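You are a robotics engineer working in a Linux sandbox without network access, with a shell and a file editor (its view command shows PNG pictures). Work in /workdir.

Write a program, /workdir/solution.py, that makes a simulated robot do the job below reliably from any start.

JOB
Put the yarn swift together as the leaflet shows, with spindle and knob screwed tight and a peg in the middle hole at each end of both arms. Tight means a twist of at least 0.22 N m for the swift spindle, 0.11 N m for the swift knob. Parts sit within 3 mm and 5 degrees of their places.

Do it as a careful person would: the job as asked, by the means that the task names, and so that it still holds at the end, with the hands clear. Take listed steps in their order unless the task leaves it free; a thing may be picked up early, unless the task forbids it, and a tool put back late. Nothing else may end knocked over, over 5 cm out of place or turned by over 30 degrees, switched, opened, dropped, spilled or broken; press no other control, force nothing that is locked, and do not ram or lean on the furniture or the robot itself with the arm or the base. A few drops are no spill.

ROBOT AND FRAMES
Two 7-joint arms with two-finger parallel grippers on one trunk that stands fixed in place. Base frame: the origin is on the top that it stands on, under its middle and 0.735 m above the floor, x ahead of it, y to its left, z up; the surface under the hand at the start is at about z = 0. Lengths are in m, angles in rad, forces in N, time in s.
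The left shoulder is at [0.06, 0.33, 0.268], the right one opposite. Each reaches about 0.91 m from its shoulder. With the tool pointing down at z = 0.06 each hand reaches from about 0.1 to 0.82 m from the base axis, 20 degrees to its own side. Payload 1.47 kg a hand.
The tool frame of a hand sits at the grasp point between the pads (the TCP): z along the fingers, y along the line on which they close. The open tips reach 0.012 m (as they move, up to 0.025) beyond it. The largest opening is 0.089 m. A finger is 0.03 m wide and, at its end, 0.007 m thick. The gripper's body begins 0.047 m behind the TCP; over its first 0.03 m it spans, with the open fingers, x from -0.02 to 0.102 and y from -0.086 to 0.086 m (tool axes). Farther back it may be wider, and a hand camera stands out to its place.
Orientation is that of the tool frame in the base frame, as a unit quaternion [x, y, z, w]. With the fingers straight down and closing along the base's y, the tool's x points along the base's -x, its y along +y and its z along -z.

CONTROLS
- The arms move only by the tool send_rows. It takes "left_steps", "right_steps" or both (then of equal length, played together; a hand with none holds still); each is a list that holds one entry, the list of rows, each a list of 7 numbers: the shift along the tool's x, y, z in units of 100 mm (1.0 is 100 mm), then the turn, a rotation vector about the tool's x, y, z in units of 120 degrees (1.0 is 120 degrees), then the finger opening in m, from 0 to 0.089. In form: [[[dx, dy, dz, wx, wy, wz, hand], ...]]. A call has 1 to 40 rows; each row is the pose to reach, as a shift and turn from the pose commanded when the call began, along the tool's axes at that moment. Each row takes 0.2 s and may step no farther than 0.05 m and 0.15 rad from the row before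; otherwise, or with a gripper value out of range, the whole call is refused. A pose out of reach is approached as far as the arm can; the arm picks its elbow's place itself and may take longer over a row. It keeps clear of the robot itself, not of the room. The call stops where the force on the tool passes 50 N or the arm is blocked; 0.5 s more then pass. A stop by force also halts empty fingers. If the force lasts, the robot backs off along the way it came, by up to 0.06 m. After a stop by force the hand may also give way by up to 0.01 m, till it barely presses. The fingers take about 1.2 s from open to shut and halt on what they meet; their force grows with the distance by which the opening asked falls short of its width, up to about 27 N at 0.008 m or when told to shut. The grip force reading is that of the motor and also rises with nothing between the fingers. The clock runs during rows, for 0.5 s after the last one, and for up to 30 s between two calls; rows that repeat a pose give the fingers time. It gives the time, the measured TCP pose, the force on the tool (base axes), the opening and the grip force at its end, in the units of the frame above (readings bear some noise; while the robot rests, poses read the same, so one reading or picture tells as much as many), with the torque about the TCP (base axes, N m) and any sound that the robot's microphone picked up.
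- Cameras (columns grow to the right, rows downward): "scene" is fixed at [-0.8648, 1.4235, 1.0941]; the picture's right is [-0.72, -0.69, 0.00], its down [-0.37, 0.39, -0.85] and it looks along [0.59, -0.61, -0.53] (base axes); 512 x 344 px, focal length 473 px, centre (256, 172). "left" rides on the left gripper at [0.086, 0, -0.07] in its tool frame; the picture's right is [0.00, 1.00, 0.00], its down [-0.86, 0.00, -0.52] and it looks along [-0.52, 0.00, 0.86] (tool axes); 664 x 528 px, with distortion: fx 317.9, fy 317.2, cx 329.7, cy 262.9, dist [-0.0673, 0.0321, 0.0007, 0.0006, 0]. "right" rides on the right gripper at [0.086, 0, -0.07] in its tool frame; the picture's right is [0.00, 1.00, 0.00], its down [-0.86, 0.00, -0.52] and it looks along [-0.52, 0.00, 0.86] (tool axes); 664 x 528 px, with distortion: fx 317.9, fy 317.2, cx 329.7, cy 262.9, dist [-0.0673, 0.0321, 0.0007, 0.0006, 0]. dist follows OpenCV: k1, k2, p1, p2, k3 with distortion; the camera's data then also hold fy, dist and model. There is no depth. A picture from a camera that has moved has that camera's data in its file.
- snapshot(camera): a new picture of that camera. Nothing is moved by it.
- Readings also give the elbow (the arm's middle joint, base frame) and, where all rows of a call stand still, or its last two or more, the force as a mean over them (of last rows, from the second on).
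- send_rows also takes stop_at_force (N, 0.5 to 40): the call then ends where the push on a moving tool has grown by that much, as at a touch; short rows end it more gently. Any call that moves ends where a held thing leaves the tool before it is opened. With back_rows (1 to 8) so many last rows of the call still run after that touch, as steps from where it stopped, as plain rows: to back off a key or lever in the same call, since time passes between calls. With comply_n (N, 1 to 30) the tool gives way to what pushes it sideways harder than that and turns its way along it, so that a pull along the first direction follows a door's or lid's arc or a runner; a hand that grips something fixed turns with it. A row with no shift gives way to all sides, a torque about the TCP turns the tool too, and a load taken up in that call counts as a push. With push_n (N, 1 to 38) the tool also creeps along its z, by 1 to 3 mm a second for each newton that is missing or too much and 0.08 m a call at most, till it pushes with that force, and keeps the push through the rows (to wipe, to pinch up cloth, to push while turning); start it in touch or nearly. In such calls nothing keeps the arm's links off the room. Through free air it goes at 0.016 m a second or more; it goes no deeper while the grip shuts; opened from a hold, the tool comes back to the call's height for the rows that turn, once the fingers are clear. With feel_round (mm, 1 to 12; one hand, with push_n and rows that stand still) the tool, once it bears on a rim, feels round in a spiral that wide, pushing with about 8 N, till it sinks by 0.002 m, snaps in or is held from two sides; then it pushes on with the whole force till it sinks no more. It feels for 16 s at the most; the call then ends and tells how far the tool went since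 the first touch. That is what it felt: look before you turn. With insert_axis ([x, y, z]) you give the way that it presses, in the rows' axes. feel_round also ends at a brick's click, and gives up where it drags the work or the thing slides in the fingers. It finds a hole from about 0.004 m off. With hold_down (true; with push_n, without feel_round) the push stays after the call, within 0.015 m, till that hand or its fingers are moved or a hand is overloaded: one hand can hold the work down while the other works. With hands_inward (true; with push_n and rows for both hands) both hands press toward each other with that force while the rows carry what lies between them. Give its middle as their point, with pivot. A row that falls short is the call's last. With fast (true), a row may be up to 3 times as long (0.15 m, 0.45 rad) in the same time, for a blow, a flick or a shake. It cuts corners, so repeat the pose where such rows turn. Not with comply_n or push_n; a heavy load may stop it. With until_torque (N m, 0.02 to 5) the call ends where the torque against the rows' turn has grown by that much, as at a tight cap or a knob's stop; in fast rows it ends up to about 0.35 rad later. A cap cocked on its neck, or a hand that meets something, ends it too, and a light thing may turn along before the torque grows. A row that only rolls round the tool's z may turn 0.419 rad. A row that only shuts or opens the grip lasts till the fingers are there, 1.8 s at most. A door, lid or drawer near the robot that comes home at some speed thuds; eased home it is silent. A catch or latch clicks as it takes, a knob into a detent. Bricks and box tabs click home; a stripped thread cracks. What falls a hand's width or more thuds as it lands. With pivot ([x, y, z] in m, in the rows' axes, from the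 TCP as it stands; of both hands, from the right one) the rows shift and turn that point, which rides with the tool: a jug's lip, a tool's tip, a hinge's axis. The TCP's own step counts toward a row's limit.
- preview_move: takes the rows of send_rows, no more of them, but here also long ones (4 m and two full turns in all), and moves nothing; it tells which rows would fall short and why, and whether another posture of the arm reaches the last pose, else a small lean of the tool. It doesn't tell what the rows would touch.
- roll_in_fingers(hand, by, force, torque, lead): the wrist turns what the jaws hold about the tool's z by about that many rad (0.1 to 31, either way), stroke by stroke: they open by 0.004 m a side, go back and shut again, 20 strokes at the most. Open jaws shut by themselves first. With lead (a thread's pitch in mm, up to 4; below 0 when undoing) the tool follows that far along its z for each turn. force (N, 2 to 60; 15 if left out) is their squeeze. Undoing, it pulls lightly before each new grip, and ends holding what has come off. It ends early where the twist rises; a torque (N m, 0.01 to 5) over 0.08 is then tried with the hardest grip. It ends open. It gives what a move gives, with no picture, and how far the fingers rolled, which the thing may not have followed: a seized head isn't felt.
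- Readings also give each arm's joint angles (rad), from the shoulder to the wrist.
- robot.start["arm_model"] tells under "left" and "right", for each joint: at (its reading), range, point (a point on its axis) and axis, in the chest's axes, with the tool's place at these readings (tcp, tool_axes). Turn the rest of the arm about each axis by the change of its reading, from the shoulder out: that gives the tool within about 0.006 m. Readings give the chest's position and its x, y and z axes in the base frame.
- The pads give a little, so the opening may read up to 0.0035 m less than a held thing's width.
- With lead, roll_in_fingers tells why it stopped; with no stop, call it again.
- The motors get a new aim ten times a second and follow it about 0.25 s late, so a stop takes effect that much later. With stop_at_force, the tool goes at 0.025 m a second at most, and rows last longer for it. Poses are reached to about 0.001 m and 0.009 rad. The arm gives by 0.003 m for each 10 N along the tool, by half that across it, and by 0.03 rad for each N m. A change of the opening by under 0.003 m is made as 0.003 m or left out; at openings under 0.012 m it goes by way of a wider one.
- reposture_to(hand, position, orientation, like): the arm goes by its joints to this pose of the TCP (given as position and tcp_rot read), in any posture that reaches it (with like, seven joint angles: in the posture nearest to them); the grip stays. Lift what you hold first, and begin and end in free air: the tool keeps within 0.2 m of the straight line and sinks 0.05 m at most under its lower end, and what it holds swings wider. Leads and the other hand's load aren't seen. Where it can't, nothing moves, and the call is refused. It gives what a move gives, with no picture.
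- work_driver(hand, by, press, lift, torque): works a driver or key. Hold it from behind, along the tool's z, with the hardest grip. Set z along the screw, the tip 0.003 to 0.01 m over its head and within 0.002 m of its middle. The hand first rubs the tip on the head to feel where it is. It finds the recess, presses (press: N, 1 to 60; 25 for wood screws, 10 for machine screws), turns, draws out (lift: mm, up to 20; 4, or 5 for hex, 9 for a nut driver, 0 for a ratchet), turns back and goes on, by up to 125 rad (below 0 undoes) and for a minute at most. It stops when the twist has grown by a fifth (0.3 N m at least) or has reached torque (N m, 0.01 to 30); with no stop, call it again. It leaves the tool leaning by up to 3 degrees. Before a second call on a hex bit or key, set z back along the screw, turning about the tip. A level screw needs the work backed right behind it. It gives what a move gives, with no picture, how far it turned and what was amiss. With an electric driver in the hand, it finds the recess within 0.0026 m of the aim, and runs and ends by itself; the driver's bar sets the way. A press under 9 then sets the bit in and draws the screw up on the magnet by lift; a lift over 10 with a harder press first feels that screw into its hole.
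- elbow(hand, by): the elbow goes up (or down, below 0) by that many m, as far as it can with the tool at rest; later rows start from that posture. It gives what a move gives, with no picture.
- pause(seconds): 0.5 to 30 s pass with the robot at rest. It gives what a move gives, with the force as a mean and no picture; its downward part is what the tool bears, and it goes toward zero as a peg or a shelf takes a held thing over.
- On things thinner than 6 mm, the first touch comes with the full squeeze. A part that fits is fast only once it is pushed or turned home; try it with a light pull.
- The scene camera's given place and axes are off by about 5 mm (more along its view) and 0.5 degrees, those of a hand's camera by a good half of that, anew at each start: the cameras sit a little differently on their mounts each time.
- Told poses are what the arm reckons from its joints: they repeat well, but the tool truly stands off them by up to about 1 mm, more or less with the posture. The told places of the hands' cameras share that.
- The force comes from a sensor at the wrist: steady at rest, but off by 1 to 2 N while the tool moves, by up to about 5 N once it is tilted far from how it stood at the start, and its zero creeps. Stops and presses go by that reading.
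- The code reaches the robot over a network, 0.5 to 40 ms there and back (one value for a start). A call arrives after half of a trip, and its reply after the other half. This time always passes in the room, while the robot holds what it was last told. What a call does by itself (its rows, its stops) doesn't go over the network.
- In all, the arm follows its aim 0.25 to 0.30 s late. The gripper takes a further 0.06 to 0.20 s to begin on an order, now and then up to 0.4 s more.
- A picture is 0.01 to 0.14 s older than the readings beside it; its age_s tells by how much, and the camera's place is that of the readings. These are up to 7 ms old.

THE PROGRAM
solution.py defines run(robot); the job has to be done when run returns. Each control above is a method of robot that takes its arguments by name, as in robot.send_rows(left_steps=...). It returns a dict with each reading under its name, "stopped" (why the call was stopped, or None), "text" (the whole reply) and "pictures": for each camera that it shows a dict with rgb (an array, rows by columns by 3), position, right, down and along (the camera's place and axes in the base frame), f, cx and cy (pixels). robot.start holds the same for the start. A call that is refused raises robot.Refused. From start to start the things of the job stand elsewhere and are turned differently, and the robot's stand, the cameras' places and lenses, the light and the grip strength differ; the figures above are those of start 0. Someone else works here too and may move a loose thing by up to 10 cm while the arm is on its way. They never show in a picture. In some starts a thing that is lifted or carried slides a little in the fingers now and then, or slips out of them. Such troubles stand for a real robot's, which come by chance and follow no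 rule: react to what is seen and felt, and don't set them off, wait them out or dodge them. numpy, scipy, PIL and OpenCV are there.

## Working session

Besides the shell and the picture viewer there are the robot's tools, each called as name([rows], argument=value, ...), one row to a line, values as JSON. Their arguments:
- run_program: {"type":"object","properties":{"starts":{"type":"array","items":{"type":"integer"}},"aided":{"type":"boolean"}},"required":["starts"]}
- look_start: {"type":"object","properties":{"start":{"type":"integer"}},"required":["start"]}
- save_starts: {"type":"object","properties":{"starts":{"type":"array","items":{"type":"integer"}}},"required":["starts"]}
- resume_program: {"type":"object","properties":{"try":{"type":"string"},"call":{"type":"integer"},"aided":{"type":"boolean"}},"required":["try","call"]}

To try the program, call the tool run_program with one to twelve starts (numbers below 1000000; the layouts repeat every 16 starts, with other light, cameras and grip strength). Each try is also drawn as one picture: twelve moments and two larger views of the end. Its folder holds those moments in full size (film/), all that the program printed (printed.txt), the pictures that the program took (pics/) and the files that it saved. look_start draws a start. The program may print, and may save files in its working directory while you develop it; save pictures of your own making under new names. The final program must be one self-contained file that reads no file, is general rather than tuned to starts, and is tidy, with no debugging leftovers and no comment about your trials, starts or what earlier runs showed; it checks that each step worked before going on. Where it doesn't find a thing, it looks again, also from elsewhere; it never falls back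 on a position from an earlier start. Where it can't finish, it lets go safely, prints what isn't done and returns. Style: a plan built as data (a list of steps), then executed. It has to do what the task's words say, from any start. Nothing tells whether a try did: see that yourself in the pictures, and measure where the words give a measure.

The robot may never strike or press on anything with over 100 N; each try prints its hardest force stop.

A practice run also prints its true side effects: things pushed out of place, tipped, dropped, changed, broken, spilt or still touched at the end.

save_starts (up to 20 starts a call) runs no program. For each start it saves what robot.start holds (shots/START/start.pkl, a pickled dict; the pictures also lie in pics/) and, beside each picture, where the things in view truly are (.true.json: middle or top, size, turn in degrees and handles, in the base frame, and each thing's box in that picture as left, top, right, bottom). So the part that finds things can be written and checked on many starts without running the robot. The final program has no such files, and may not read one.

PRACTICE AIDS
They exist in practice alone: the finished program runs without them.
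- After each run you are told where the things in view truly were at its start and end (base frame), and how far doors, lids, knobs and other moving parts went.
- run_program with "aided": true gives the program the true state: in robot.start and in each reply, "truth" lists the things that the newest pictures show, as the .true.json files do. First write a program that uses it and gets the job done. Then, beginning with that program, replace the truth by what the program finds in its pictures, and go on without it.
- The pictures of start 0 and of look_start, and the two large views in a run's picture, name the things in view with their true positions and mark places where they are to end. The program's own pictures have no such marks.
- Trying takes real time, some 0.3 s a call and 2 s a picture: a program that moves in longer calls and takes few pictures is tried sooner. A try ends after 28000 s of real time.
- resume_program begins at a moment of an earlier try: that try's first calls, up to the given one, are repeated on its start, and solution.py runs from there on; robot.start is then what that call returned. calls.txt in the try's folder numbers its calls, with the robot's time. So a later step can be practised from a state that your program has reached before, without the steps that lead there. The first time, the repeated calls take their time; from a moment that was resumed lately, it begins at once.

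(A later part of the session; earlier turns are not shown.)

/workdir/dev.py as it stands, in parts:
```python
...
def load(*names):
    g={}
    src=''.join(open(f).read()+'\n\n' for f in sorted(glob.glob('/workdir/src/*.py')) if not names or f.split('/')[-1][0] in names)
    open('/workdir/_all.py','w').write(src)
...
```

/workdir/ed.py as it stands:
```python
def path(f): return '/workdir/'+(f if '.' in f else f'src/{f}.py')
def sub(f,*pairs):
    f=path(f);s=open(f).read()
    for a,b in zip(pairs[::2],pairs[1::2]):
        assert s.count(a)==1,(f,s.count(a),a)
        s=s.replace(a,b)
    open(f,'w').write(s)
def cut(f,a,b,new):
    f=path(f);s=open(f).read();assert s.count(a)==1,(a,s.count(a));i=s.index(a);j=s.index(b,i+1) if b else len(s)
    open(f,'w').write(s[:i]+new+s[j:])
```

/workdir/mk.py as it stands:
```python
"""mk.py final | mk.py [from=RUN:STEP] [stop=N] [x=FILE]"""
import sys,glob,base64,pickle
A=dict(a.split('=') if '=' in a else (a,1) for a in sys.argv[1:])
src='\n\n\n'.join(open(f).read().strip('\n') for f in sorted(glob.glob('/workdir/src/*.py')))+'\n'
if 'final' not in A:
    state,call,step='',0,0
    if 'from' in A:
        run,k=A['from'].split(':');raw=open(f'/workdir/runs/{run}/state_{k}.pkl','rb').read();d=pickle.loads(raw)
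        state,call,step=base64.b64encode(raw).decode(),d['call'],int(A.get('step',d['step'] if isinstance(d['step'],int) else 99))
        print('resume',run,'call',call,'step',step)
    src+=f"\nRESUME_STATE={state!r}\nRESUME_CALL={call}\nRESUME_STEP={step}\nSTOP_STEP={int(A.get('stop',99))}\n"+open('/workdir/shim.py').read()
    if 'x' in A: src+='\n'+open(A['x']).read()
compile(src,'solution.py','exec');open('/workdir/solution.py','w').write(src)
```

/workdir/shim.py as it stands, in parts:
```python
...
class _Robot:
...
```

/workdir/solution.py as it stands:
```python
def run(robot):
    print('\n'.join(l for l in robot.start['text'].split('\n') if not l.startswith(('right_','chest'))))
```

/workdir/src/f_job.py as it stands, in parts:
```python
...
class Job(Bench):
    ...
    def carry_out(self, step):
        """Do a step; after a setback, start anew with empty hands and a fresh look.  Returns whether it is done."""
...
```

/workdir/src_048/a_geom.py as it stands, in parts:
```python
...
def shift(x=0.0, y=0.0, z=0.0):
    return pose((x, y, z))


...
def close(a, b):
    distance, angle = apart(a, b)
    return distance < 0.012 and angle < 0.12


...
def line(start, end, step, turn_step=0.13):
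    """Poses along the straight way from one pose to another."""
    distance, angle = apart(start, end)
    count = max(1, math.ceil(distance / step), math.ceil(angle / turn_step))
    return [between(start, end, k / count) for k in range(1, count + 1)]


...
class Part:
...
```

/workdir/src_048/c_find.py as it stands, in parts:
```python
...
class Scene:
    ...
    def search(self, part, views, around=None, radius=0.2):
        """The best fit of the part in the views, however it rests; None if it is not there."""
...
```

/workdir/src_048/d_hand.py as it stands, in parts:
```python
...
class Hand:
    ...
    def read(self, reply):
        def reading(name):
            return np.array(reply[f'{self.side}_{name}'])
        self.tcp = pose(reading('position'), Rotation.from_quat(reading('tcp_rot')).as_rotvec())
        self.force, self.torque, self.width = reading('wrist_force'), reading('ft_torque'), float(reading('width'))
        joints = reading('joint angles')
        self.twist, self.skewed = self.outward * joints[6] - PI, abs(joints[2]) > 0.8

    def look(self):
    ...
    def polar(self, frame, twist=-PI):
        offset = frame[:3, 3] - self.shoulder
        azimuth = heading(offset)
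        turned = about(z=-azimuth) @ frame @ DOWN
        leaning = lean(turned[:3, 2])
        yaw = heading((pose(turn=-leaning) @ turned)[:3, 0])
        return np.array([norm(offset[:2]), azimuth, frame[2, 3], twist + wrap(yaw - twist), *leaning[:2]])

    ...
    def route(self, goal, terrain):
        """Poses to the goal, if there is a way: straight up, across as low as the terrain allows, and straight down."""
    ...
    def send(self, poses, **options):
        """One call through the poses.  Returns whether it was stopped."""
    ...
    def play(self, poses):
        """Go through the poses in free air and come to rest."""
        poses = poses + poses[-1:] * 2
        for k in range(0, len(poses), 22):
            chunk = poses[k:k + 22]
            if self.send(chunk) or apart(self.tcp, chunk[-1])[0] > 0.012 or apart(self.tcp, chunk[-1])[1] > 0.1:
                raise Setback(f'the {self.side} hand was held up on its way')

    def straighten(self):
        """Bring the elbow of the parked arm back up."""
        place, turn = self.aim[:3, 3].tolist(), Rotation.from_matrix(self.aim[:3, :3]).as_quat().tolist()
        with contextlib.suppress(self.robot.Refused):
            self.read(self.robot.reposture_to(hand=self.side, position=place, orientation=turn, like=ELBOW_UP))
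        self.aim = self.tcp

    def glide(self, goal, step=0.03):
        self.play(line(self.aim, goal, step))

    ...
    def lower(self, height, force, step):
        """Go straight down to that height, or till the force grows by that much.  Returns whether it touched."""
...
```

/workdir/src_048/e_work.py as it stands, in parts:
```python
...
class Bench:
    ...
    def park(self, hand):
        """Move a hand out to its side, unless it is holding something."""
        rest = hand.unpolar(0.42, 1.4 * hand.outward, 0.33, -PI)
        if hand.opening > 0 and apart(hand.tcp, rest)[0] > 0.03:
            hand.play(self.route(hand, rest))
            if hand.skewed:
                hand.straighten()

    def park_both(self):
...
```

resume_program(try="048_start131", call=99)

```text
start 131: the program ran to its end; ended at 227 s after 0 calls; force stops 0; side effects: none; picture: runs/053_start131/film.png
truly, at the start (base frame, m): upper swift foot middle [0.298, 0.387, 0.018], turned -85.0 degrees; bearing ring middle [0.199, 0.237, 0.013], turned -158.0 degrees; bearing ring middle [0.185, 0.288, 0.011], turned -176.0 degrees; swift arm middle [0.455, 0.195, 0.018], turned -90.0 degrees; swift arm middle [0.455, -0.295, 0.018], turned -90.0 degrees; swift peg middle [0.34, -0.31, 0.062], turned -90.0 degrees; swift peg middle [0.34, -0.358, 0.062], turned -90.0 degrees; swift peg middle [0.34, -0.406, 0.062], turned -90.0 degrees; swift peg middle [0.34, -0.454, 0.062], turned -90.0 degrees; swift spindle middle [0.28, 0.114, 0.026], turned -1.0 degrees; swift knob middle [0.26, -0.351, 0.021], turned 46.0 degrees; yarn swift leaflet middle [0.61, -0.085, 0.133], turned -88.0 degrees; lower swift foot middle [0.34, -0.05, 0.02], turned -90.0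 degrees; green work board middle [0.34, -0.05, 0.014], turned -90.0 degrees
truly, at the end (base frame, m): upper swift foot middle [0.341, -0.049, 0.02], turned 0.0 degrees; bearing ring middle [0.199, 0.237, 0.013], turned -158.0 degrees; swift arm middle [0.455, 0.195, 0.018], turned -90.0 degrees; swift arm middle [0.455, -0.295, 0.018], turned -90.0 degrees; swift peg middle [0.34, -0.31, 0.062], turned -90.0 degrees; swift peg middle [0.34, -0.358, 0.062], turned -90.0 degrees; swift peg middle [0.34, -0.406, 0.062], turned -90.0 degrees; swift peg middle [0.34, -0.454, 0.062], turned -90.0 degrees; swift spindle middle [0.341, -0.049, 0.063], turned -80.0 degrees; swift knob middle [0.26, -0.351, 0.021], turned 46.0 degrees; lower swift foot middle [0.341, -0.049, 0.02], turned -90.0 degrees; green work board middle [0.34, -0.05, 0.014], turned -90.0 degrees; yarn swift leaflet middle [0.61, -0.085, 0.133], turned -88.0 degrees
time: 227.3
left_position: [0.33, -0.041, 0.1029]
left_tcp_rot: [0.752, -0.249, 0.58, 0.19]
left_wrist_force: [-1.4, -1.5, 0.6]
left_mean force: [-1.5, -1.33, 0.54]
left_ft_torque: [0.11, 0.03, 0.29]
left_width: 0.0484
left_finger_force: 0.1
left_joint angles: [0.073, 0.267, 1.033, 2.775, -2.613, 1.22, 2.815]
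left_elbow: [0.1599, 0.2771, 0.543]
left joints allow a turn about the tool's z of: [5.934, -1.047]
```

```bash
cd /workdir && cat > t55.py <<'E'
import glob,re,collections,pickle
import numpy as np
st=pickle.load(open('shots/0/start.pkl','rb'));print([np.round(j['range'],2).tolist() for j in st['arm_model']['left']['joints']] if 'joints' in st['arm_model']['left'] else st['arm_model']['left'].keys())
n=0
for f in sorted(glob.glob('runs/0[34]*_start*/log.txt')):
    step=None;seq=collections.defaultdict(list);n+=1
    for l in open(f):
        if l.startswith('=== ') and not l.startswith('=== STEP'): step=l[4:].strip()
        m=re.search(r'#(\d+) \d+s (\w+) (\w) .* J(\[.*?\])',l)
        if m: seq[m[3]].append((int(m[1]),step,m[2],eval(m[4])))
    for h,s in seq.items():
        k=0
        while k<len(s):
            if s[k][3][5]<0.15:
                j=k
                while j<len(s)-1 and s[j][3][5]<0.15: j+=1
                print(f.split('/')[1],h,s[k][0],s[k][1],s[k][3],'..',s[j-1][0],s[j-1][3],'->',s[j][2],s[j][3]);k=j
            k+=1
print(n)
E
python t55.py
```

```text
dict_keys(['at', 'range', 'point', 'axis', 'slides', 'tcp', 'tool_axes'])
036_start39 l 83 take_stock [-1.7, 0.1, 0.6, 3.1, 0.1, -0.6, -0.1] .. 84 [-1.7, 0.2, 0.6, 3.0, 0.2, -0.6, -0.2] -> send [-1.8, -0.0, 0.6, 3.1, -0.1, -0.4, 0.1]
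036_start63 l 85 take_stock [-0.7, 0.1, -0.5, 3.1, -0.1, -0.6, 0.1] .. 87 [-0.8, 0.3, -0.5, 3.0, -0.2, -0.7, 0.2] -> send [-0.7, 0.0, -0.5, 3.1, -0.1, -0.5, 0.0]
037_start47 r 285 put upper ring [0.3, -0.4, -0.3, 3.0, 0.2, 0.1, -0.4] .. 285 [0.3, -0.4, -0.3, 3.0, 0.2, 0.1, -0.4] -> send [1.3, 0.2, 0.0, 2.3, 2.3, 0.3, -2.5]
037_start53 l 106 put spindle [-0.4, -1.3, 1.7, 2.7, -0.6, -0.2, 2.1] .. 112 [-0.4, -1.3, 1.7, 2.7, -0.6, -0.2, 2.1] -> send [-0.5, -0.4, 0.5, 2.5, -0.5, 0.6, 0.9]
042_start77 l 88 put spindle [2.1, -1.3, -2.0, 2.8, -0.4, 0.1, -1.6] .. 91 [2.1, -1.3, -2.0, 2.7, -0.4, 0.1, -1.6] -> send [2.0, -1.3, -1.9, 2.8, -0.3, 0.2, -1.5]
042_start79 r 282 put upper ring [0.4, -0.4, -0.3, 3.0, 0.2, 0.1, -0.4] .. 282 [0.4, -0.4, -0.3, 3.0, 0.2, 0.1, -0.4] -> send [1.2, 0.2, 0.1, 2.3, 2.3, 0.3, -2.5]
042_start81 l 81 put spindle [-0.4, -0.5, 1.5, 2.9, -0.3, 0.1, -1.6] .. 83 [-0.4, -0.5, 1.5, 2.9, -0.3, 0.1, -1.6] -> send [-0.2, -0.5, 1.4, 2.9, -0.3, 0.2, -1.6]
042_start85 l 102 put spindle [-0.4, -1.3, 1.8, 2.7, -0.2, -0.2, 1.8] .. 108 [-0.4, -1.3, 1.8, 2.7, -0.2, -0.2, 1.7] -> send [-0.7, -0.4, 0.6, 2.6, -0.4, 0.5, 0.8]
044_start86 l 88 put spindle [-0.2, -1.2, 1.8, 2.9, -0.0, 0.0, 1.8] .. 95 [-0.2, -1.2, 1.8, 2.9, -0.0, 0.0, 1.7] -> send [-0.7, -0.5, 0.5, 2.6, -0.3, 0.7, 0.7]
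045_start104 l 88 put spindle [-0.3, -1.1, 1.7, 2.9, -1.1, 0.1, 2.7] .. 105 [-0.3, -1.1, 1.7, 2.9, -1.1, 0.1, 2.6] -> send [-0.2, -1.0, 1.6, 2.9, -1.1, 0.2, 2.6]
045_start86 l 82 put spindle [-0.2, -1.0, 1.6, 2.9, -0.9, 0.1, 2.2] .. 89 [-0.2, -1.1, 1.6, 2.9, -0.8, 0.0, 2.3] -> send [-0.3, -0.5, 0.2, 2.6, -0.5, 0.7, 0.9]
045_start95 r 106 put spindle [-0.4, -1.1, 1.8, 2.8, -0.8, 0.1, 2.4] .. 109 [-0.4, -1.1, 1.8, 2.7, -0.7, 0.1, 2.4] -> send [-0.3, -1.0, 1.6, 2.8, -0.8, 0.2, 2.3]
045_start97 l 420 put knob [0.1, 1.1, 1.2, 1.9, 0.8, -0.4, -1.8] .. 429 [0.1, 1.2, 1.2, 1.9, 0.7, -0.4, -1.8] -> send [0.9, -0.5, 0.2, 2.8, -0.6, 0.6, -1.2]
046_start104 l 93 put spindle [-0.3, -1.1, 1.7, 2.9, -1.1, 0.1, 2.7] .. 96 [-0.4, -1.1, 1.8, 2.8, -1.1, 0.1, 2.7] -> send [-0.2, -1.0, 1.5, 2.9, -1.1, 0.2, 2.5]
046_start108 l 83 put spindle [-0.3, 1.4, 1.3, 2.6, 0.1, -0.9, -1.5] .. 97 [-2.4, 0.2, 2.6, 2.6, 0.6, 0.1, -0.8] -> send [-2.8, 0.7, 2.1, 2.2, -0.6, 1.2, 0.4]
046_start109 l 87 put spindle [2.2, -1.2, -1.9, 2.7, 0.5, 0.1, -2.2] .. 89 [2.2, -1.2, -1.9, 2.7, 0.5, 0.1, -2.2] -> send [2.0, -1.1, -1.7, 2.8, 0.5, 0.2, -2.1]
046_start111 r 96 put spindle [-0.4, -1.1, 1.8, 2.7, -1.1, 0.1, 2.7] .. 98 [-0.4, -1.1, 1.8, 2.7, -1.1, 0.1, 2.7] -> send [-0.3, -0.9, 1.6, 2.8, -1.1, 0.2, 2.5]
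047_start108 l 156 tighten spindle [0.1, 0.3, 0.8, 2.5, 0.2, 0.1, 2.2] .. 171 [0.1, 0.3, 0.8, 2.5, 0.2, 0.1, 2.2] -> send [-0.1, 0.2, 1.0, 2.5, 0.4, 0.3, 2.1]
047_start114 r 616 put peg 3 [1.9, -0.7, -0.9, 2.9, 1.0, -0.2, -1.6] .. 625 [2.6, -1.3, -1.9, 3.0, 0.3, -0.8, -1.7] -> send [1.6, -0.8, -1.2, 2.7, -0.4, 0.7, 0.1]
90
```

```bash
cd /workdir && python - <<'E'
import glob,re,collections,pickle
import numpy as np
print(np.round(pickle.load(open('shots/0/start.pkl','rb'))['arm_model']['left']['range'],2).tolist())
R=[];big=collections.Counter()
for f in sorted(glob.glob('runs/04*_start*/log.txt')):
    want=None
    for l in open(f):
        m=re.search(r'first_in_reach (.*): ([LR]) (\[.*?\])',l)
        if m: want=(m[2].lower(),eval(m[3]),m[1]);J=None
        m=re.search(r'#(\d+) \d+s send (\w) .* J(\[.*?\])',l)
        if m and want and m[2]==want[0]: J=eval(m[3])
        if want and ' shot ' in l and l.split()[-1][0]==want[0] and J:
            o=1 if want[0]=='l' else -1
            R.append((o*(want[1][3]+np.pi),J[4],J[6]))
            if abs(J[4])>1.5: big[re.sub(r' \d','',want[2]),round(abs(J[4])*2)/2]+=1
            want=None
R=np.array(R)
for c in (0,0.5,0.75,1): print(c,np.percentile(np.abs(R[:,0]-R[:,2]-c*R[:,1]),[50,90,99,100]).round(2))
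print(len(R),sorted(big.items()))
E
```

```text
[[-3.05, 3.05], [-2.02, 2.06], [-3.05, 3.05], [-0.05, 3.16], [-3.05, 3.05], [-1.66, 3.11], [-3.05, 3.05]]
0 [0.24 0.76 2.03 3.16]
0.5 [0.09 0.42 1.32 2.96]
0.75 [0.05 0.23 1.2  3.09]
1 [0.09 0.26 1.27 3.21]
2260 [(('to set the upper ring down', 1.5), 1), (('to the peg', 1.5), 4), (('to the peg', 2.0), 1), (('to the place of the spindle', 1.5), 6), (('to the place of the spindle', 2.0), 2), (('to the place of the spindle', 2.5), 3), (('to the upper ring', 2.5), 2)]
```

```bash
cd /workdir && python - <<'E'
from ed import *
sub('d_hand','''        self.twist, self.skewed = self.outward * joints[6] - PI, abs(joints[2]) > 0.8
''','''        self.twist = self.outward * (joints[6] + 0.75 * joints[4]) - PI
        self.skewed = abs(joints[2]) > 0.8 or abs(joints[4]) > 1.5     # the elbow is out, or the wrist is turned over
''')
cut('d_hand','    def straighten(self):','    def glide(','''    def straighten(self, goal):
        """Go to a pose high above the table by the joints, and arrive with the elbow up.  Returns whether it could."""
        place, turn = goal[:3, 3].tolist(), Rotation.from_matrix(goal[:3, :3]).as_quat().tolist()
        with contextlib.suppress(self.robot.Refused):
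            self.read(self.robot.reposture_to(hand=self.side, position=place, orientation=turn, like=ELBOW_UP))
        self.aim = self.tcp
        return close(self.tcp, goal)

''')
sub('e_work','''            hand.play(self.route(hand, rest))
            if hand.skewed:
                hand.straighten()
''','''            poses = self.route(hand, rest)
            try:
                hand.play(poses)
            except Setback:     # a joint may be at its end
                hand.send(line(hand.aim, shift(z=rest[2, 3] - hand.aim[2, 3]) @ hand.aim, 0.03))
                if hand.tcp[2, 3] < 0.24 or not hand.straighten(rest):
                    raise
            if hand.skewed:
                hand.straighten(rest)
''')
E
cat > x54.py <<'E'
def run(robot):
    R=_Robot(robot);job=Job(R,[Part(n,s) for n,s in PARTS.items()])
    for h in job.hands: h.aim=h.tcp;h.opening=round(h.width,3)
    print(job.left.twist,job.left.skewed,job.left.polar(job.left.aim,job.left.twist))
    print(job.carry_out(PLAN[3]))
E
python mk.py from=049_start131:3 x=x54.py
```

```text
resume 049_start131 call 91 step 3
```

resume_program(try="048_start131", call=99)

```text
start 131: the program ran to its end; ended at 363 s after 46 calls; force stops 0; side effects: none; picture: runs/054_start131/film.png
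truly, at the start (base frame, m): upper swift foot middle [0.298, 0.387, 0.018], turned -85.0 degrees; bearing ring middle [0.199, 0.237, 0.013], turned -158.0 degrees; bearing ring middle [0.185, 0.288, 0.011], turned -176.0 degrees; swift arm middle [0.455, 0.195, 0.018], turned -90.0 degrees; swift arm middle [0.455, -0.295, 0.018], turned -90.0 degrees; swift peg middle [0.34, -0.31, 0.062], turned -90.0 degrees; swift peg middle [0.34, -0.358, 0.062], turned -90.0 degrees; swift peg middle [0.34, -0.406, 0.062], turned -90.0 degrees; swift peg middle [0.34, -0.454, 0.062], turned -90.0 degrees; swift spindle middle [0.28, 0.114, 0.026], turned -1.0 degrees; swift knob middle [0.26, -0.351, 0.021], turned 46.0 degrees; yarn swift leaflet middle [0.61, -0.085, 0.133], turned -88.0 degrees; lower swift foot middle [0.34, -0.05, 0.02], turned -90.0 degrees; green work board middle [0.34, -0.05, 0.014], turned -90.0 degrees
truly, at the end (base frame, m): upper swift foot middle [0.341, -0.05, 0.02], turned 1.0 degrees; bearing ring middle [0.199, 0.237, 0.013], turned -158.0 degrees; swift arm middle [0.455, 0.195, 0.018], turned -90.0 degrees; swift arm middle [0.455, -0.295, 0.018], turned -90.0 degrees; swift peg middle [0.34, -0.31, 0.062], turned -90.0 degrees; swift peg middle [0.34, -0.358, 0.062], turned -90.0 degrees; swift peg middle [0.34, -0.406, 0.062], turned -90.0 degrees; swift peg middle [0.34, -0.454, 0.062], turned -90.0 degrees; swift spindle middle [0.342, -0.051, 0.057], turned -125.0 degrees; swift knob middle [0.26, -0.351, 0.021], turned 46.0 degrees; lower swift foot middle [0.342, -0.051, 0.02], turned -89.0 degrees; green work board middle [0.34, -0.05, 0.014], turned -90.0 degrees; yarn swift leaflet middle [0.61, -0.085, 0.133], turned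 -88.0 degrees
-2.2863426535897933 True [ 0.4588 -0.9417  0.1029 -2.8394  0.3947 -1.2522]
True
```

```bash
cd /workdir && sed 's/ T \[[^]]*\]//; s/^ *//; s/{.hand.*}//' runs/054_start131/log.txt | cut -c1-300 | head -12
```

```text
#92 232s send l n22  [502.6 328.1 219.3] w48.4 F [-1.5 -1.4  1.2] J[-1.3, -0.6, 1.0, 2.4, -2.0, -0.4, 2.3] 
#93 237s send l n22  [280.6 692.7 300.7] w48.4 F [-0.4 -0.8  0.5] J[-3.1, -0.6, 1.5, 1.7, -2.5, -1.3, 2.6] 
#94 238s send l n11  [279.7 692.8 301.5] w48.4 F [-0.7 -0.7  0.4] J[-3.1, -0.6, 1.5, 1.7, -2.5, -1.3, 2.6] left hand out of reach, approached as far as the arm can: row 1 (row 1: joint 1 at its end (1 is at the shoulder); short by 0.02 m and 0.052 rad)
#95 239s send l n1  [280.9 692.2 321.8] w48.4 F [-0.5 -0.7  0.3] J[-3.1, -0.6, 1.5, 1.6, -2.5, -1.4, 2.6] left hand out of reach, approached as far as the arm can: row 1 (row 1: joint 1 at its end (1 is at the shoulder); short by 0.009 m and 0.017 rad)
#96 244s repo l n0  [131.5 743.8 330.4] w48.4 F [-0.5 -0.4  0.1] J[-1.4, -0.2, -0.0, 2.0, -0.0, 1.4, 0.0] 
#97 249s send l n22  [479.7 135.9 187.2] w48.4 F [-0.3 -0.3  0. ] J[-0.4, 0.0, 0.9, 2.1, -0.0, 1.0, 1.9] 
#98 251s send l n10  [340.3 -50.7 121.6] w48.4 F [-0.4 -0.3  0.4] J[0.0, 0.3, 1.0, 2.2, -0.3, 0.8, 2.6] 
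#99 252s send l n1  [340.4 -50.7 121.7] w48.4 F [-0.5 -0.3  0.4] J[0.0, 0.3, 1.0, 2.2, -0.3, 0.8, 2.6] 
#100 shot 0 left
sight_swift ('sh0.94', [('lower foot', '0.88', '(341.5 -49.4 9.0 y-90.3 t0.0)')], '') 0.3s
#101 254s send l n3  [341.9 -48.9 121.7] w48.4 F [-0.5 -0.3  0.2] J[-0.0, 0.3, 1.0, 2.2, -0.3, 0.8, 2.6] 
#102 257s send l n13 {'stop_at_force': 5} [342.1 -49.2  70.6] w48.4 F [-0.4 -0.4  0.4] J[0.1, 0.4, 0.9, 2.2, -0.4, 0.7, 2.7] 
```

View /workdir/runs/054_start131/film.png

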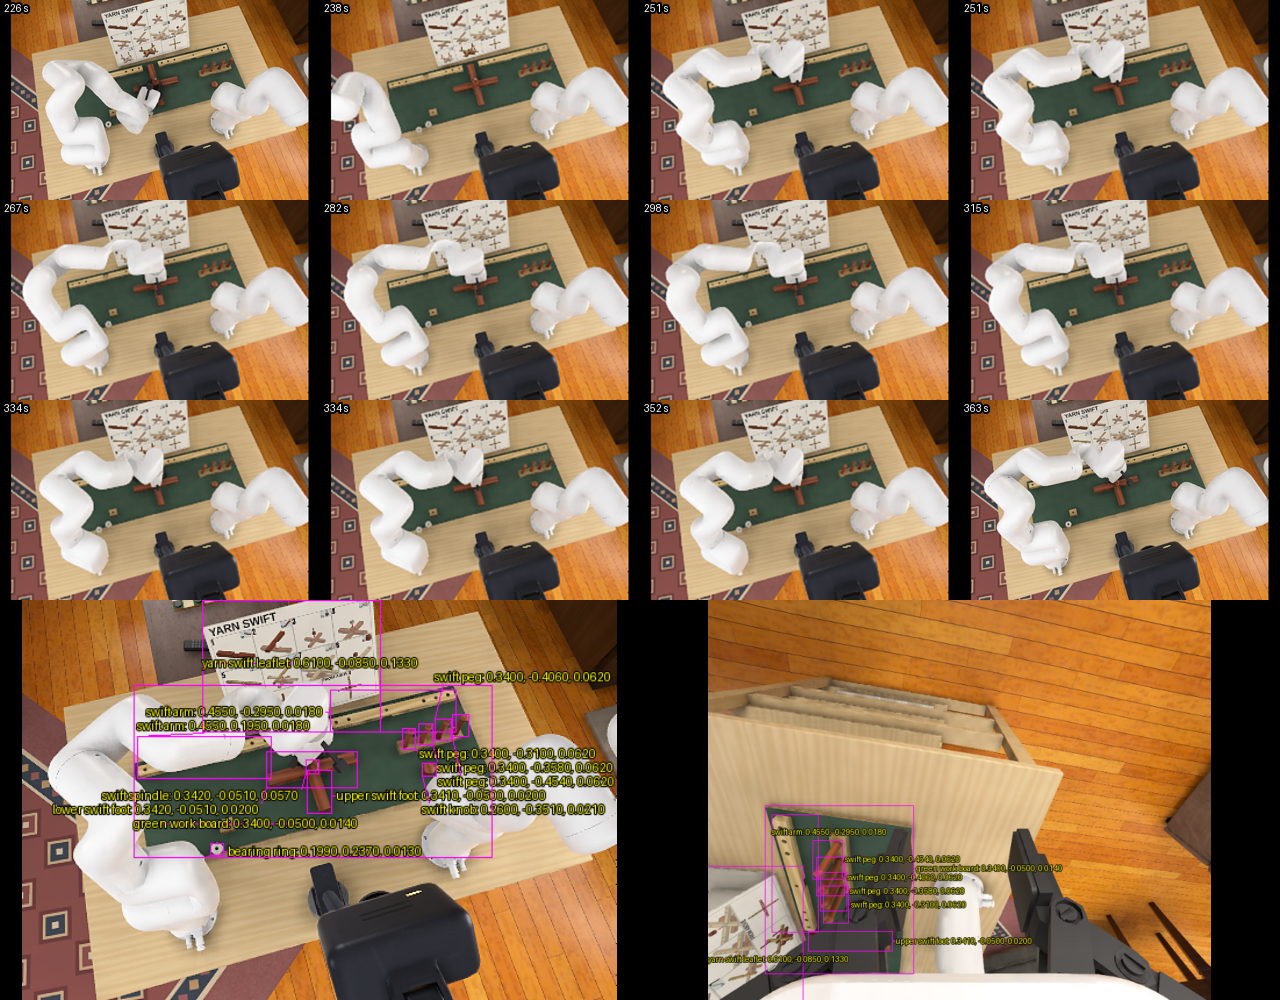

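```bash
cd /workdir && awk 'length>120{print FILENAME": "FNR": "length}' src/*.py; timeout 300 python mock.py 3 2>&1 | tail -2; python mk.py final; cp solution.py final_055.py; rm -rf src_055; cp -r src src_055
```

```text
The swift is put together.
3 ufoot:L spindle:L/0.4 lring:L/0.3 larm:L uarm:R uring:L*/0.7 uring:L knob:R peg 1:R peg 2:R [L gap 113] peg 3:R peg 4:R [L gap 145] | 301 calls 703s cpu 21
```

run_program(starts=[133,134,135,136,137,138,139,140,141,142,143,144])

```text
start 133: the program ran to its end; ended at 1120 s after 542 calls; force stops 0; side effects: none; picture: runs/055_start133/film.png
truly, at the start (base frame, m): upper swift foot middle [0.355, 0.25, 0.02], turned -90.0 degrees; bearing ring middle [0.259, 0.365, 0.013], turned -84.0 degrees; swift arm middle [0.426, 0.245, 0.018], turned -85.0 degrees; swift arm middle [0.455, -0.295, 0.018], turned -90.0 degrees; swift peg middle [0.34, -0.31, 0.062], turned -90.0 degrees; swift peg middle [0.34, -0.358, 0.062], turned -90.0 degrees; swift peg middle [0.34, -0.406, 0.062], turned -90.0 degrees; swift peg middle [0.34, -0.454, 0.062], turned -90.0 degrees; swift knob middle [0.245, -0.35, 0.021], turned -90.0 degrees; yarn swift leaflet middle [0.608, -0.044, 0.133], turned -90.0 degrees; lower swift foot middle [0.34, -0.05, 0.02], turned -90.0 degrees; green work board middle [0.34, -0.05, 0.014], turned -90.0 degrees
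truly, at the end (base frame, m): upper swift foot middle [0.34, -0.05, 0.02], turned 1.0 degrees; bearing ring middle [0.34, -0.05, 0.085], turned -13.0 degrees; swift arm middle [0.34, -0.05, 0.072], turned -89.0 degrees; swift arm middle [0.34, -0.05, 0.072], turned -179.0 degrees; swift peg middle [0.195, -0.052, 0.115], turned -1.0 degrees; swift peg middle [0.337, 0.095, 0.115], turned -88.0 degrees; swift peg middle [0.344, -0.194, 0.115], turned -74.0 degrees; swift peg middle [0.485, -0.047, 0.115], turned -150.0 degrees; swift spindle middle [0.34, -0.05, 0.057], turned 125.0 degrees; swift knob middle [0.34, -0.05, 0.102], turned 151.0 degrees
The swift is put together.

start 134: the program ran to its end; ended at 1112 s after 532 calls; force stops 0; side effects: none; picture: runs/055_start134/film.png
truly, at the start (base frame, m): upper swift foot middle [0.298, 0.448, 0.02], turned -2.0 degrees; bearing ring middle [0.156, 0.381, 0.004], turned -168.0 degrees; bearing ring middle [0.246, 0.382, 0.013], turned -127.0 degrees; swift arm middle [0.455, 0.295, 0.018], turned -90.0 degrees; swift arm middle [0.455, -0.195, 0.018], turned -90.0 degrees; swift peg middle [0.34, -0.21, 0.062], turned -90.0 degrees; swift peg middle [0.34, -0.258, 0.062], turned -90.0 degrees; swift peg middle [0.34, -0.306, 0.062], turned -90.0 degrees; swift peg middle [0.34, -0.354, 0.062], turned -90.0 degrees; swift spindle middle [0.253, 0.245, 0.026], turned -29.0 degrees; lower swift foot middle [0.34, 0.05, 0.02], turned -90.0 degrees; yarn swift leaflet middle [0.612, 0.032, 0.133], turned -89.0 degrees; green work board middle [0.34, 0.05, 0.014], turned -90.0 degrees
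truly, at the end (base frame, m): upper swift foot middle [0.342, 0.051, 0.02], turned -179.0 degrees; bearing ring middle [0.342, 0.05, 0.085], turned -171.0 degrees; swift arm middle [0.342, 0.051, 0.072], turned -89.0 degrees; swift arm middle [0.342, 0.051, 0.072], turned -180.0 degrees; swift peg middle [0.341, 0.196, 0.115], turned -28.0 degrees; swift peg middle [0.197, 0.05, 0.115], turned -17.0 degrees; swift peg middle [0.488, 0.051, 0.115], turned 0.0 degrees; swift peg middle [0.344, -0.095, 0.115], turned -88.0 degrees; swift spindle middle [0.342, 0.051, 0.057], turned 117.0 degrees; swift knob middle [0.342, 0.051, 0.102], turned 149.0 degrees
The swift is put together.

start 135: the program ran to its end; ended at 1193 s after 592 calls; force stops 0; side effects: none; picture: runs/055_start135/film.png
truly, at the start (base frame, m): upper swift foot middle [0.322, 0.454, 0.019], turned -99.0 degrees; bearing ring middle [0.159, 0.334, 0.013], turned 66.0 degrees; swift arm middle [0.405, 0.295, 0.018], turned -90.0 degrees; swift arm middle [0.405, -0.195, 0.018], turned -90.0 degrees; swift peg middle [0.29, -0.21, 0.062], turned -90.0 degrees; swift peg middle [0.29, -0.258, 0.062], turned -90.0 degrees; swift peg middle [0.29, -0.306, 0.062], turned -90.0 degrees; swift peg middle [0.29, -0.354, 0.062], turned -90.0 degrees; swift spindle middle [0.187, 0.142, 0.026], turned -40.0 degrees; swift knob middle [0.195, -0.25, 0.021], turned -90.0 degrees; yarn swift leaflet middle [0.56, 0.05, 0.133], turned -90.0 degrees; lower swift foot middle [0.29, 0.05, 0.02], turned -90.0 degrees; green work board middle [0.29, 0.05, 0.014], turned -90.0 degrees
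truly, at the end (base frame, m): upper swift foot middle [0.29, 0.051, 0.02], turned -180.0 degrees; swift arm middle [0.29, 0.051, 0.072], turned -90.0 degrees; swift arm middle [0.29, 0.051, 0.072], turned 0.0 degrees; swift peg middle [0.29, 0.196, 0.115], turned -31.0 degrees; swift peg middle [0.29, -0.095, 0.115], turned -107.0 degrees; swift peg middle [0.434, 0.049, 0.115], turned -15.0 degrees; swift peg middle [0.145, 0.051, 0.115], turned 0.0 degrees; swift knob middle [0.29, 0.051, 0.102], turned 110.0 degrees
put knob: the left hand was held up on its way
The swift is put together.

start 136: the program ran to its end; ended at 1126 s after 532 calls; force stops 0; side effects: none; picture: runs/055_start136/film.png
truly, at the start (base frame, m): upper swift foot middle [0.358, 0.443, 0.02], turned 113.0 degrees; bearing ring middle [0.226, 0.554, 0.013], turned -36.0 degrees; swift arm middle [0.455, 0.345, 0.018], turned -90.0 degrees; swift arm middle [0.455, -0.145, 0.018], turned -90.0 degrees; swift peg middle [0.34, -0.16, 0.062], turned -90.0 degrees; swift peg middle [0.34, -0.208, 0.062], turned -90.0 degrees; swift peg middle [0.34, -0.256, 0.062], turned -90.0 degrees; swift peg middle [0.34, -0.304, 0.062], turned -90.0 degrees; swift spindle middle [0.268, 0.196, 0.026], turned -7.0 degrees; swift knob middle [0.245, -0.2, 0.021], turned -90.0 degrees; yarn swift leaflet middle [0.609, 0.207, 0.133], turned -91.0 degrees; lower swift foot middle [0.34, 0.1, 0.02], turned -90.0 degrees; green work board middle [0.34, 0.1, 0.014], turned -90.0 degrees
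truly, at the end (base frame, m): upper swift foot middle [0.341, 0.097, 0.02], turned 179.0 degrees; bearing ring middle [0.341, 0.098, 0.085], turned -33.0 degrees; swift arm middle [0.341, 0.098, 0.072], turned -92.0 degrees; swift arm middle [0.341, 0.098, 0.072], turned -1.0 degrees; swift peg middle [0.346, 0.243, 0.115], turned -37.0 degrees; swift peg middle [0.487, 0.094, 0.115], turned -106.0 degrees; swift peg middle [0.197, 0.102, 0.115], turned -18.0 degrees; swift peg middle [0.336, -0.047, 0.115], turned -95.0 degrees; swift spindle middle [0.341, 0.097, 0.057], turned 128.0 degrees; swift knob middle [0.341, 0.097, 0.102], turned 66.0 degrees
The swift is put together.

start 137: the program ran to its end; ended at 1271 s after 608 calls; force stops 0; side effects: none; picture: runs/055_start137/film.png
truly, at the start (base frame, m): upper swift foot middle [0.303, 0.525, 0.019], turned -63.0 degrees; swift arm middle [0.455, 0.345, 0.018], turned -90.0 degrees; swift arm middle [0.455, -0.145, 0.018], turned -90.0 degrees; swift peg middle [0.34, -0.16, 0.062], turned -90.0 degrees; swift peg middle [0.34, -0.208, 0.062], turned -90.0 degrees; swift peg middle [0.34, -0.256, 0.062], turned -90.0 degrees; swift peg middle [0.34, -0.304, 0.062], turned -90.0 degrees; swift spindle middle [0.21, 0.281, 0.026], turned 82.0 degrees; swift knob middle [0.205, -0.187, 0.021], turned 47.0 degrees; lower swift foot middle [0.34, 0.1, 0.02], turned -90.0 degrees; green work board middle [0.34, 0.1, 0.014], turned -90.0 degrees; yarn swift leaflet middle [0.623, 0.064, 0.133], turned -90.0 degrees
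truly, at the end (base frame, m): upper swift foot middle [0.34, 0.1, 0.02], turned -180.0 degrees; bearing ring middle [0.341, 0.1, 0.085], turned 51.0 degrees; swift arm middle [0.341, 0.1, 0.072], turned 90.0 degrees; swift arm middle [0.341, 0.1, 0.072], turned 0.0 degrees; swift peg middle [0.341, 0.245, 0.115], turned -27.0 degrees; swift peg middle [0.196, 0.1, 0.115], turned -30.0 degrees; swift peg middle [0.341, -0.045, 0.115], turned -105.0 degrees; swift peg middle [0.486, 0.1, 0.115], turned -1.0 degrees; swift spindle middle [0.34, 0.1, 0.057], turned 171.0 degrees; swift knob middle [0.34, 0.1, 0.102], turned -164.0 degrees
put spindle: the spindle slipped out of the left hand
put lower arm: the lower arm slipped out of the left hand
The swift is put together.

start 138: the program ran to its end; ended at 1104 s after 528 calls; force stops 0; side effects: none; picture: runs/055_start138/film.png
truly, at the start (base frame, m): upper swift foot middle [0.251, 0.202, 0.02], turned 90.0 degrees; bearing ring middle [0.21, 0.528, 0.013], turned 50.0 degrees; bearing ring middle [0.181, 0.453, 0.009], turned -74.0 degrees; swift arm middle [0.455, 0.395, 0.018], turned -90.0 degrees; swift arm middle [0.455, -0.095, 0.018], turned -90.0 degrees; swift peg middle [0.34, -0.11, 0.062], turned -90.0 degrees; swift peg middle [0.34, -0.158, 0.062], turned -90.0 degrees; swift peg middle [0.34, -0.206, 0.062], turned -90.0 degrees; swift peg middle [0.34, -0.254, 0.062], turned -90.0 degrees; swift spindle middle [0.304, 0.42, 0.026], turned -45.0 degrees; swift knob middle [0.275, -0.147, 0.021], turned -113.0 degrees; yarn swift leaflet middle [0.614, 0.145, 0.133], turned -91.0 degrees; lower swift foot middle [0.34, 0.15, 0.02], turned -90.0 degrees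; green work board middle [0.34, 0.15, 0.014], turned -90.0 degrees
truly, at the end (base frame, m): upper swift foot middle [0.339, 0.148, 0.02], turned 0.0 degrees; bearing ring middle [0.34, 0.148, 0.085], turned -78.0 degrees; swift arm middle [0.34, 0.148, 0.072], turned -91.0 degrees; swift arm middle [0.34, 0.148, 0.072], turned -1.0 degrees; swift peg middle [0.338, 0.003, 0.115], turned -124.0 degrees; swift peg middle [0.342, 0.293, 0.115], turned -32.0 degrees; swift peg middle [0.485, 0.146, 0.115], turned -118.0 degrees; swift peg middle [0.194, 0.15, 0.115], turned -18.0 degrees; swift spindle middle [0.34, 0.148, 0.057], turned -171.0 degrees; swift knob middle [0.34, 0.148, 0.102], turned 127.0 degrees
The swift is put together.

start 139: the program ran to its end; ended at 1081 s after 518 calls; force stops 0; side effects: none; picture: runs/055_start139/film.png
truly, at the start (base frame, m): upper swift foot middle [0.348, 0.569, 0.019], turned 103.0 degrees; bearing ring middle [0.181, 0.505, 0.01], turned -74.0 degrees; swift arm middle [0.455, 0.395, 0.018], turned -90.0 degrees; swift arm middle [0.455, -0.095, 0.018], turned -90.0 degrees; swift peg middle [0.34, -0.11, 0.062], turned -90.0 degrees; swift peg middle [0.34, -0.158, 0.062], turned -90.0 degrees; swift peg middle [0.34, -0.206, 0.062], turned -90.0 degrees; swift peg middle [0.34, -0.254, 0.062], turned -90.0 degrees; swift spindle middle [0.288, 0.228, 0.026], turned -4.0 degrees; swift knob middle [0.245, -0.15, 0.021], turned -90.0 degrees; yarn swift leaflet middle [0.605, 0.133, 0.133], turned -90.0 degrees; lower swift foot middle [0.34, 0.15, 0.02], turned -90.0 degrees; green work board middle [0.34, 0.15, 0.014], turned -90.0 degrees
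truly, at the end (base frame, m): upper swift foot middle [0.339, 0.15, 0.02], turned 0.0 degrees; bearing ring middle [0.34, 0.15, 0.085], turned -82.0 degrees; swift arm middle [0.34, 0.15, 0.072], turned -90.0 degrees; swift arm middle [0.34, 0.15, 0.072], turned 0.0 degrees; swift peg middle [0.34, 0.295, 0.115], turned -42.0 degrees; swift peg middle [0.34, 0.005, 0.115], turned -120.0 degrees; swift peg middle [0.485, 0.15, 0.115], turned -105.0 degrees; swift peg middle [0.195, 0.15, 0.115], turned -15.0 degrees; swift spindle middle [0.34, 0.15, 0.057], turned -5.0 degrees; swift knob middle [0.34, 0.15, 0.102], turned 102.0 degrees
The swift is put together.

start 140: the program ran to its end; ended at 1153 s after 553 calls; force stops 0; side effects: none; picture: runs/055_start140/film.png
truly, at the start (base frame, m): upper swift foot middle [0.214, -0.04, 0.019], turned 130.0 degrees; bearing ring middle [0.175, 0.173, 0.008], turned -121.0 degrees; swift arm middle [0.43, 0.209, 0.018], turned 98.0 degrees; swift arm middle [0.455, -0.395, 0.018], turned -90.0 degrees; swift peg middle [0.34, -0.41, 0.062], turned -90.0 degrees; swift peg middle [0.34, -0.458, 0.062], turned -90.0 degrees; swift peg middle [0.34, -0.506, 0.062], turned -90.0 degrees; swift peg middle [0.34, -0.554, 0.062], turned -90.0 degrees; swift spindle middle [0.293, 0.193, 0.026], turned 8.0 degrees; swift knob middle [0.18, -0.432, 0.017], turned -91.0 degrees; yarn swift leaflet middle [0.614, -0.172, 0.133], turned -89.0 degrees; lower swift foot middle [0.34, -0.15, 0.02], turned -90.0 degrees; green work board middle [0.34, -0.15, 0.014], turned -90.0 degrees
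truly, at the end (base frame, m): upper swift foot middle [0.34, -0.152, 0.02], turned 179.0 degrees; bearing ring middle [0.34, -0.151, 0.085], turned -123.0 degrees; swift arm middle [0.34, -0.151, 0.072], turned 89.0 degrees; swift arm middle [0.34, -0.151, 0.072], turned -1.0 degrees; swift peg middle [0.338, -0.296, 0.115], turned -81.0 degrees; swift peg middle [0.195, -0.148, 0.115], turned 4.0 degrees; swift peg middle [0.485, -0.154, 0.115], turned -150.0 degrees; swift peg middle [0.342, -0.007, 0.115], turned -46.0 degrees; swift spindle middle [0.34, -0.152, 0.057], turned 24.0 degrees; swift knob middle [0.34, -0.152, 0.102], turned 37.0 degrees
The swift is put together.

start 141: the program ran to its end; ended at 1318 s after 629 calls; force stops 0; side effects: none; picture: runs/055_start141/film.png
truly, at the start (base frame, m): upper swift foot middle [0.132, 0.069, 0.017], turned -100.0 degrees; bearing ring middle [0.134, 0.444, 0.011], turned -88.0 degrees; bearing ring middle [0.208, 0.328, 0.013], turned 88.0 degrees; swift arm middle [0.351, 0.326, 0.018], turned -90.0 degrees; swift arm middle [0.405, -0.245, 0.018], turned -90.0 degrees; swift peg middle [0.29, -0.26, 0.062], turned -90.0 degrees; swift peg middle [0.29, -0.308, 0.062], turned -90.0 degrees; swift peg middle [0.29, -0.356, 0.062], turned -90.0 degrees; swift peg middle [0.29, -0.404, 0.062], turned -90.0 degrees; swift spindle middle [0.264, 0.323, 0.026], turned -95.0 degrees; swift knob middle [0.195, -0.3, 0.021], turned -90.0 degrees; yarn swift leaflet middle [0.562, 0.025, 0.133], turned -93.0 degrees; lower swift foot middle [0.29, 0.0, 0.02], turned -90.0 degrees; green work board middle [0.29, 0.0, 0.014], turned -90.0 degrees
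truly, at the end (base frame, m): upper swift foot middle [0.292, -0.001, 0.02], turned 0.0 degrees; bearing ring middle [0.292, -0.001, 0.085], turned 7.0 degrees; swift arm middle [0.292, 0.0, 0.072], turned -91.0 degrees; swift arm middle [0.292, -0.001, 0.072], turned -1.0 degrees; swift peg middle [0.291, -0.145, 0.115], turned -98.0 degrees; swift peg middle [0.438, -0.003, 0.115], turned -1.0 degrees; swift peg middle [0.147, 0.001, 0.115], turned 0.0 degrees; swift peg middle [0.294, 0.145, 0.115], turned -79.0 degrees; swift spindle middle [0.292, -0.001, 0.057], turned 8.0 degrees; swift knob middle [0.292, -0.001, 0.102], turned -164.0 degrees
put upper arm: the upper arm slipped out of the right hand
put knob: the left hand was held up on its way
The swift is put together.

start 142: the program ran to its end; ended at 1075 s after 514 calls; force stops 0; side effects: none; picture: runs/055_start142/film.png
truly, at the start (base frame, m): upper swift foot middle [0.31, 0.451, 0.02], turned 142.0 degrees; bearing ring middle [0.205, 0.59, 0.013], turned 75.0 degrees; swift arm middle [0.455, 0.395, 0.018], turned -90.0 degrees; swift arm middle [0.455, -0.095, 0.018], turned -90.0 degrees; swift peg middle [0.34, -0.11, 0.062], turned -90.0 degrees; swift peg middle [0.34, -0.158, 0.062], turned -90.0 degrees; swift peg middle [0.34, -0.206, 0.062], turned -90.0 degrees; swift peg middle [0.34, -0.254, 0.062], turned -90.0 degrees; swift spindle middle [0.187, 0.254, 0.017], turned -10.0 degrees; swift knob middle [0.245, -0.15, 0.021], turned -90.0 degrees; lower swift foot middle [0.34, 0.15, 0.02], turned -90.0 degrees; green work board middle [0.34, 0.15, 0.014], turned -90.0 degrees; yarn swift leaflet middle [0.613, 0.168, 0.133], turned -91.0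 degrees
truly, at the end (base frame, m): upper swift foot middle [0.34, 0.15, 0.02], turned -180.0 degrees; bearing ring middle [0.34, 0.15, 0.085], turned 16.0 degrees; swift arm middle [0.34, 0.15, 0.072], turned -90.0 degrees; swift arm middle [0.34, 0.15, 0.072], turned -1.0 degrees; swift peg middle [0.341, 0.296, 0.115], turned -47.0 degrees; swift peg middle [0.34, 0.005, 0.115], turned -118.0 degrees; swift peg middle [0.485, 0.148, 0.115], turned -117.0 degrees; swift peg middle [0.196, 0.152, 0.115], turned -15.0 degrees; swift spindle middle [0.34, 0.15, 0.057], turned 154.0 degrees; swift knob middle [0.34, 0.15, 0.102], turned 92.0 degrees
The swift is put together.

start 143: the program ran to its end; ended at 1231 s after 593 calls; force stops 0; side effects: none; picture: runs/055_start143/film.png
truly, at the start (base frame, m): upper swift foot middle [0.354, 0.211, 0.02], turned -73.0 degrees; bearing ring middle [0.24, 0.366, 0.013], turned 83.0 degrees; swift arm middle [0.455, 0.195, 0.018], turned -90.0 degrees; swift arm middle [0.455, -0.295, 0.018], turned -90.0 degrees; swift peg middle [0.34, -0.31, 0.062], turned -90.0 degrees; swift peg middle [0.34, -0.358, 0.062], turned -90.0 degrees; swift peg middle [0.34, -0.406, 0.062], turned -90.0 degrees; swift peg middle [0.34, -0.454, 0.062], turned -90.0 degrees; swift spindle middle [0.233, -0.01, 0.026], turned 3.0 degrees; swift knob middle [0.298, -0.361, 0.021], turned 79.0 degrees; yarn swift leaflet middle [0.608, -0.074, 0.133], turned -90.0 degrees; lower swift foot middle [0.34, -0.05, 0.02], turned -90.0 degrees; green work board middle [0.34, -0.05, 0.014], turned -90.0 degrees
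truly, at the end (base frame, m): upper swift foot middle [0.342, -0.049, 0.02], turned 180.0 degrees; bearing ring middle [0.342, -0.049, 0.085], turned 170.0 degrees; swift arm middle [0.342, -0.049, 0.072], turned -90.0 degrees; swift arm middle [0.342, -0.049, 0.072], turned -180.0 degrees; swift peg middle [0.197, -0.049, 0.115], turned -1.0 degrees; swift peg middle [0.341, 0.096, 0.115], turned -87.0 degrees; swift peg middle [0.487, -0.049, 0.115], turned 18.0 degrees; swift peg middle [0.343, -0.193, 0.115], turned -61.0 degrees; swift spindle middle [0.342, -0.049, 0.057], turned -88.0 degrees; swift knob middle [0.342, -0.049, 0.102], turned 73.0 degrees
put upper ring: the left hand was held up on its way
The swift is put together.

start 144: the program ran to its end; ended at 1145 s after 555 calls; force stops 0; side effects: none; picture: runs/055_start144/film.png
truly, at the start (base frame, m): upper swift foot middle [0.28, 0.614, 0.019], turned -106.0 degrees; bearing ring middle [0.094, 0.521, 0.004], turned 94.0 degrees; bearing ring middle [0.038, 0.538, 0.004], turned -152.0 degrees; swift arm middle [0.394, 0.492, 0.018], turned -84.0 degrees; swift arm middle [0.405, -0.045, 0.018], turned -90.0 degrees; swift peg middle [0.29, -0.06, 0.062], turned -90.0 degrees; swift peg middle [0.29, -0.108, 0.062], turned -90.0 degrees; swift peg middle [0.29, -0.156, 0.062], turned -90.0 degrees; swift peg middle [0.29, -0.204, 0.062], turned -90.0 degrees; swift spindle middle [0.211, 0.286, 0.026], turned -87.0 degrees; swift knob middle [0.232, -0.086, 0.021], turned -77.0 degrees; lower swift foot middle [0.29, 0.2, 0.02], turned -90.0 degrees; green work board middle [0.29, 0.2, 0.014], turned -90.0 degrees; yarn swift leaflet middle [0.569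, 0.268, 0.133], turned -90.0 degrees
truly, at the end (base frame, m): upper swift foot middle [0.29, 0.2, 0.02], turned -180.0 degrees; bearing ring middle [0.29, 0.199, 0.085], turned 95.0 degrees; swift arm middle [0.29, 0.2, 0.072], turned -90.0 degrees; swift arm middle [0.29, 0.2, 0.072], turned -180.0 degrees; swift peg middle [0.145, 0.199, 0.115], turned -114.0 degrees; swift peg middle [0.435, 0.199, 0.115], turned -118.0 degrees; swift peg middle [0.291, 0.345, 0.115], turned -29.0 degrees; swift peg middle [0.29, 0.055, 0.115], turned -121.0 degrees; swift spindle middle [0.29, 0.199, 0.057], turned 19.0 degrees; swift knob middle [0.29, 0.199, 0.102], turned 177.0 degrees
The swift is put together.
```

```bash
cd /workdir && cmp solution.py final_055.py && echo same && wc solution.py && python -c "import ast;ast.parse(open('solution.py').read());print('parses')" && grep -nE "open\(|imwrite|\.save\(|pickle|truth|start [0-9]+" solution.py | head; ls runs | tail -14; ls runs/055_start136
```

```text
same
 1845 11202 93389 solution.py
parses
053_start131
054_start131
055_start133
055_start134
055_start135
055_start136
055_start137
055_start138
055_start139
055_start140
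055_start141
055_start142
055_start143
055_start144
calls.txt
film
film.png
pics
printed.txt
solution.py
```

```bash
cd /workdir && for d in runs/055_start*; do echo "== $d"; tail -n 8 $d/printed.txt; done
```

```text
== runs/055_start133
The swift is put together.
== runs/055_start134
The swift is put together.
== runs/055_start135
put knob: the left hand was held up on its way
The swift is put together.
== runs/055_start136
The swift is put together.
== runs/055_start137
put spindle: the spindle slipped out of the left hand
put lower arm: the lower arm slipped out of the left hand
The swift is put together.
== runs/055_start138
The swift is put together.
== runs/055_start139
The swift is put together.
== runs/055_start140
The swift is put together.
== runs/055_start141
put upper arm: the upper arm slipped out of the right hand
put knob: the left hand was held up on its way
The swift is put together.
== runs/055_start142
The swift is put together.
== runs/055_start143
put upper ring: the left hand was held up on its way
The swift is put together.
== runs/055_start144
The swift is put together.
```

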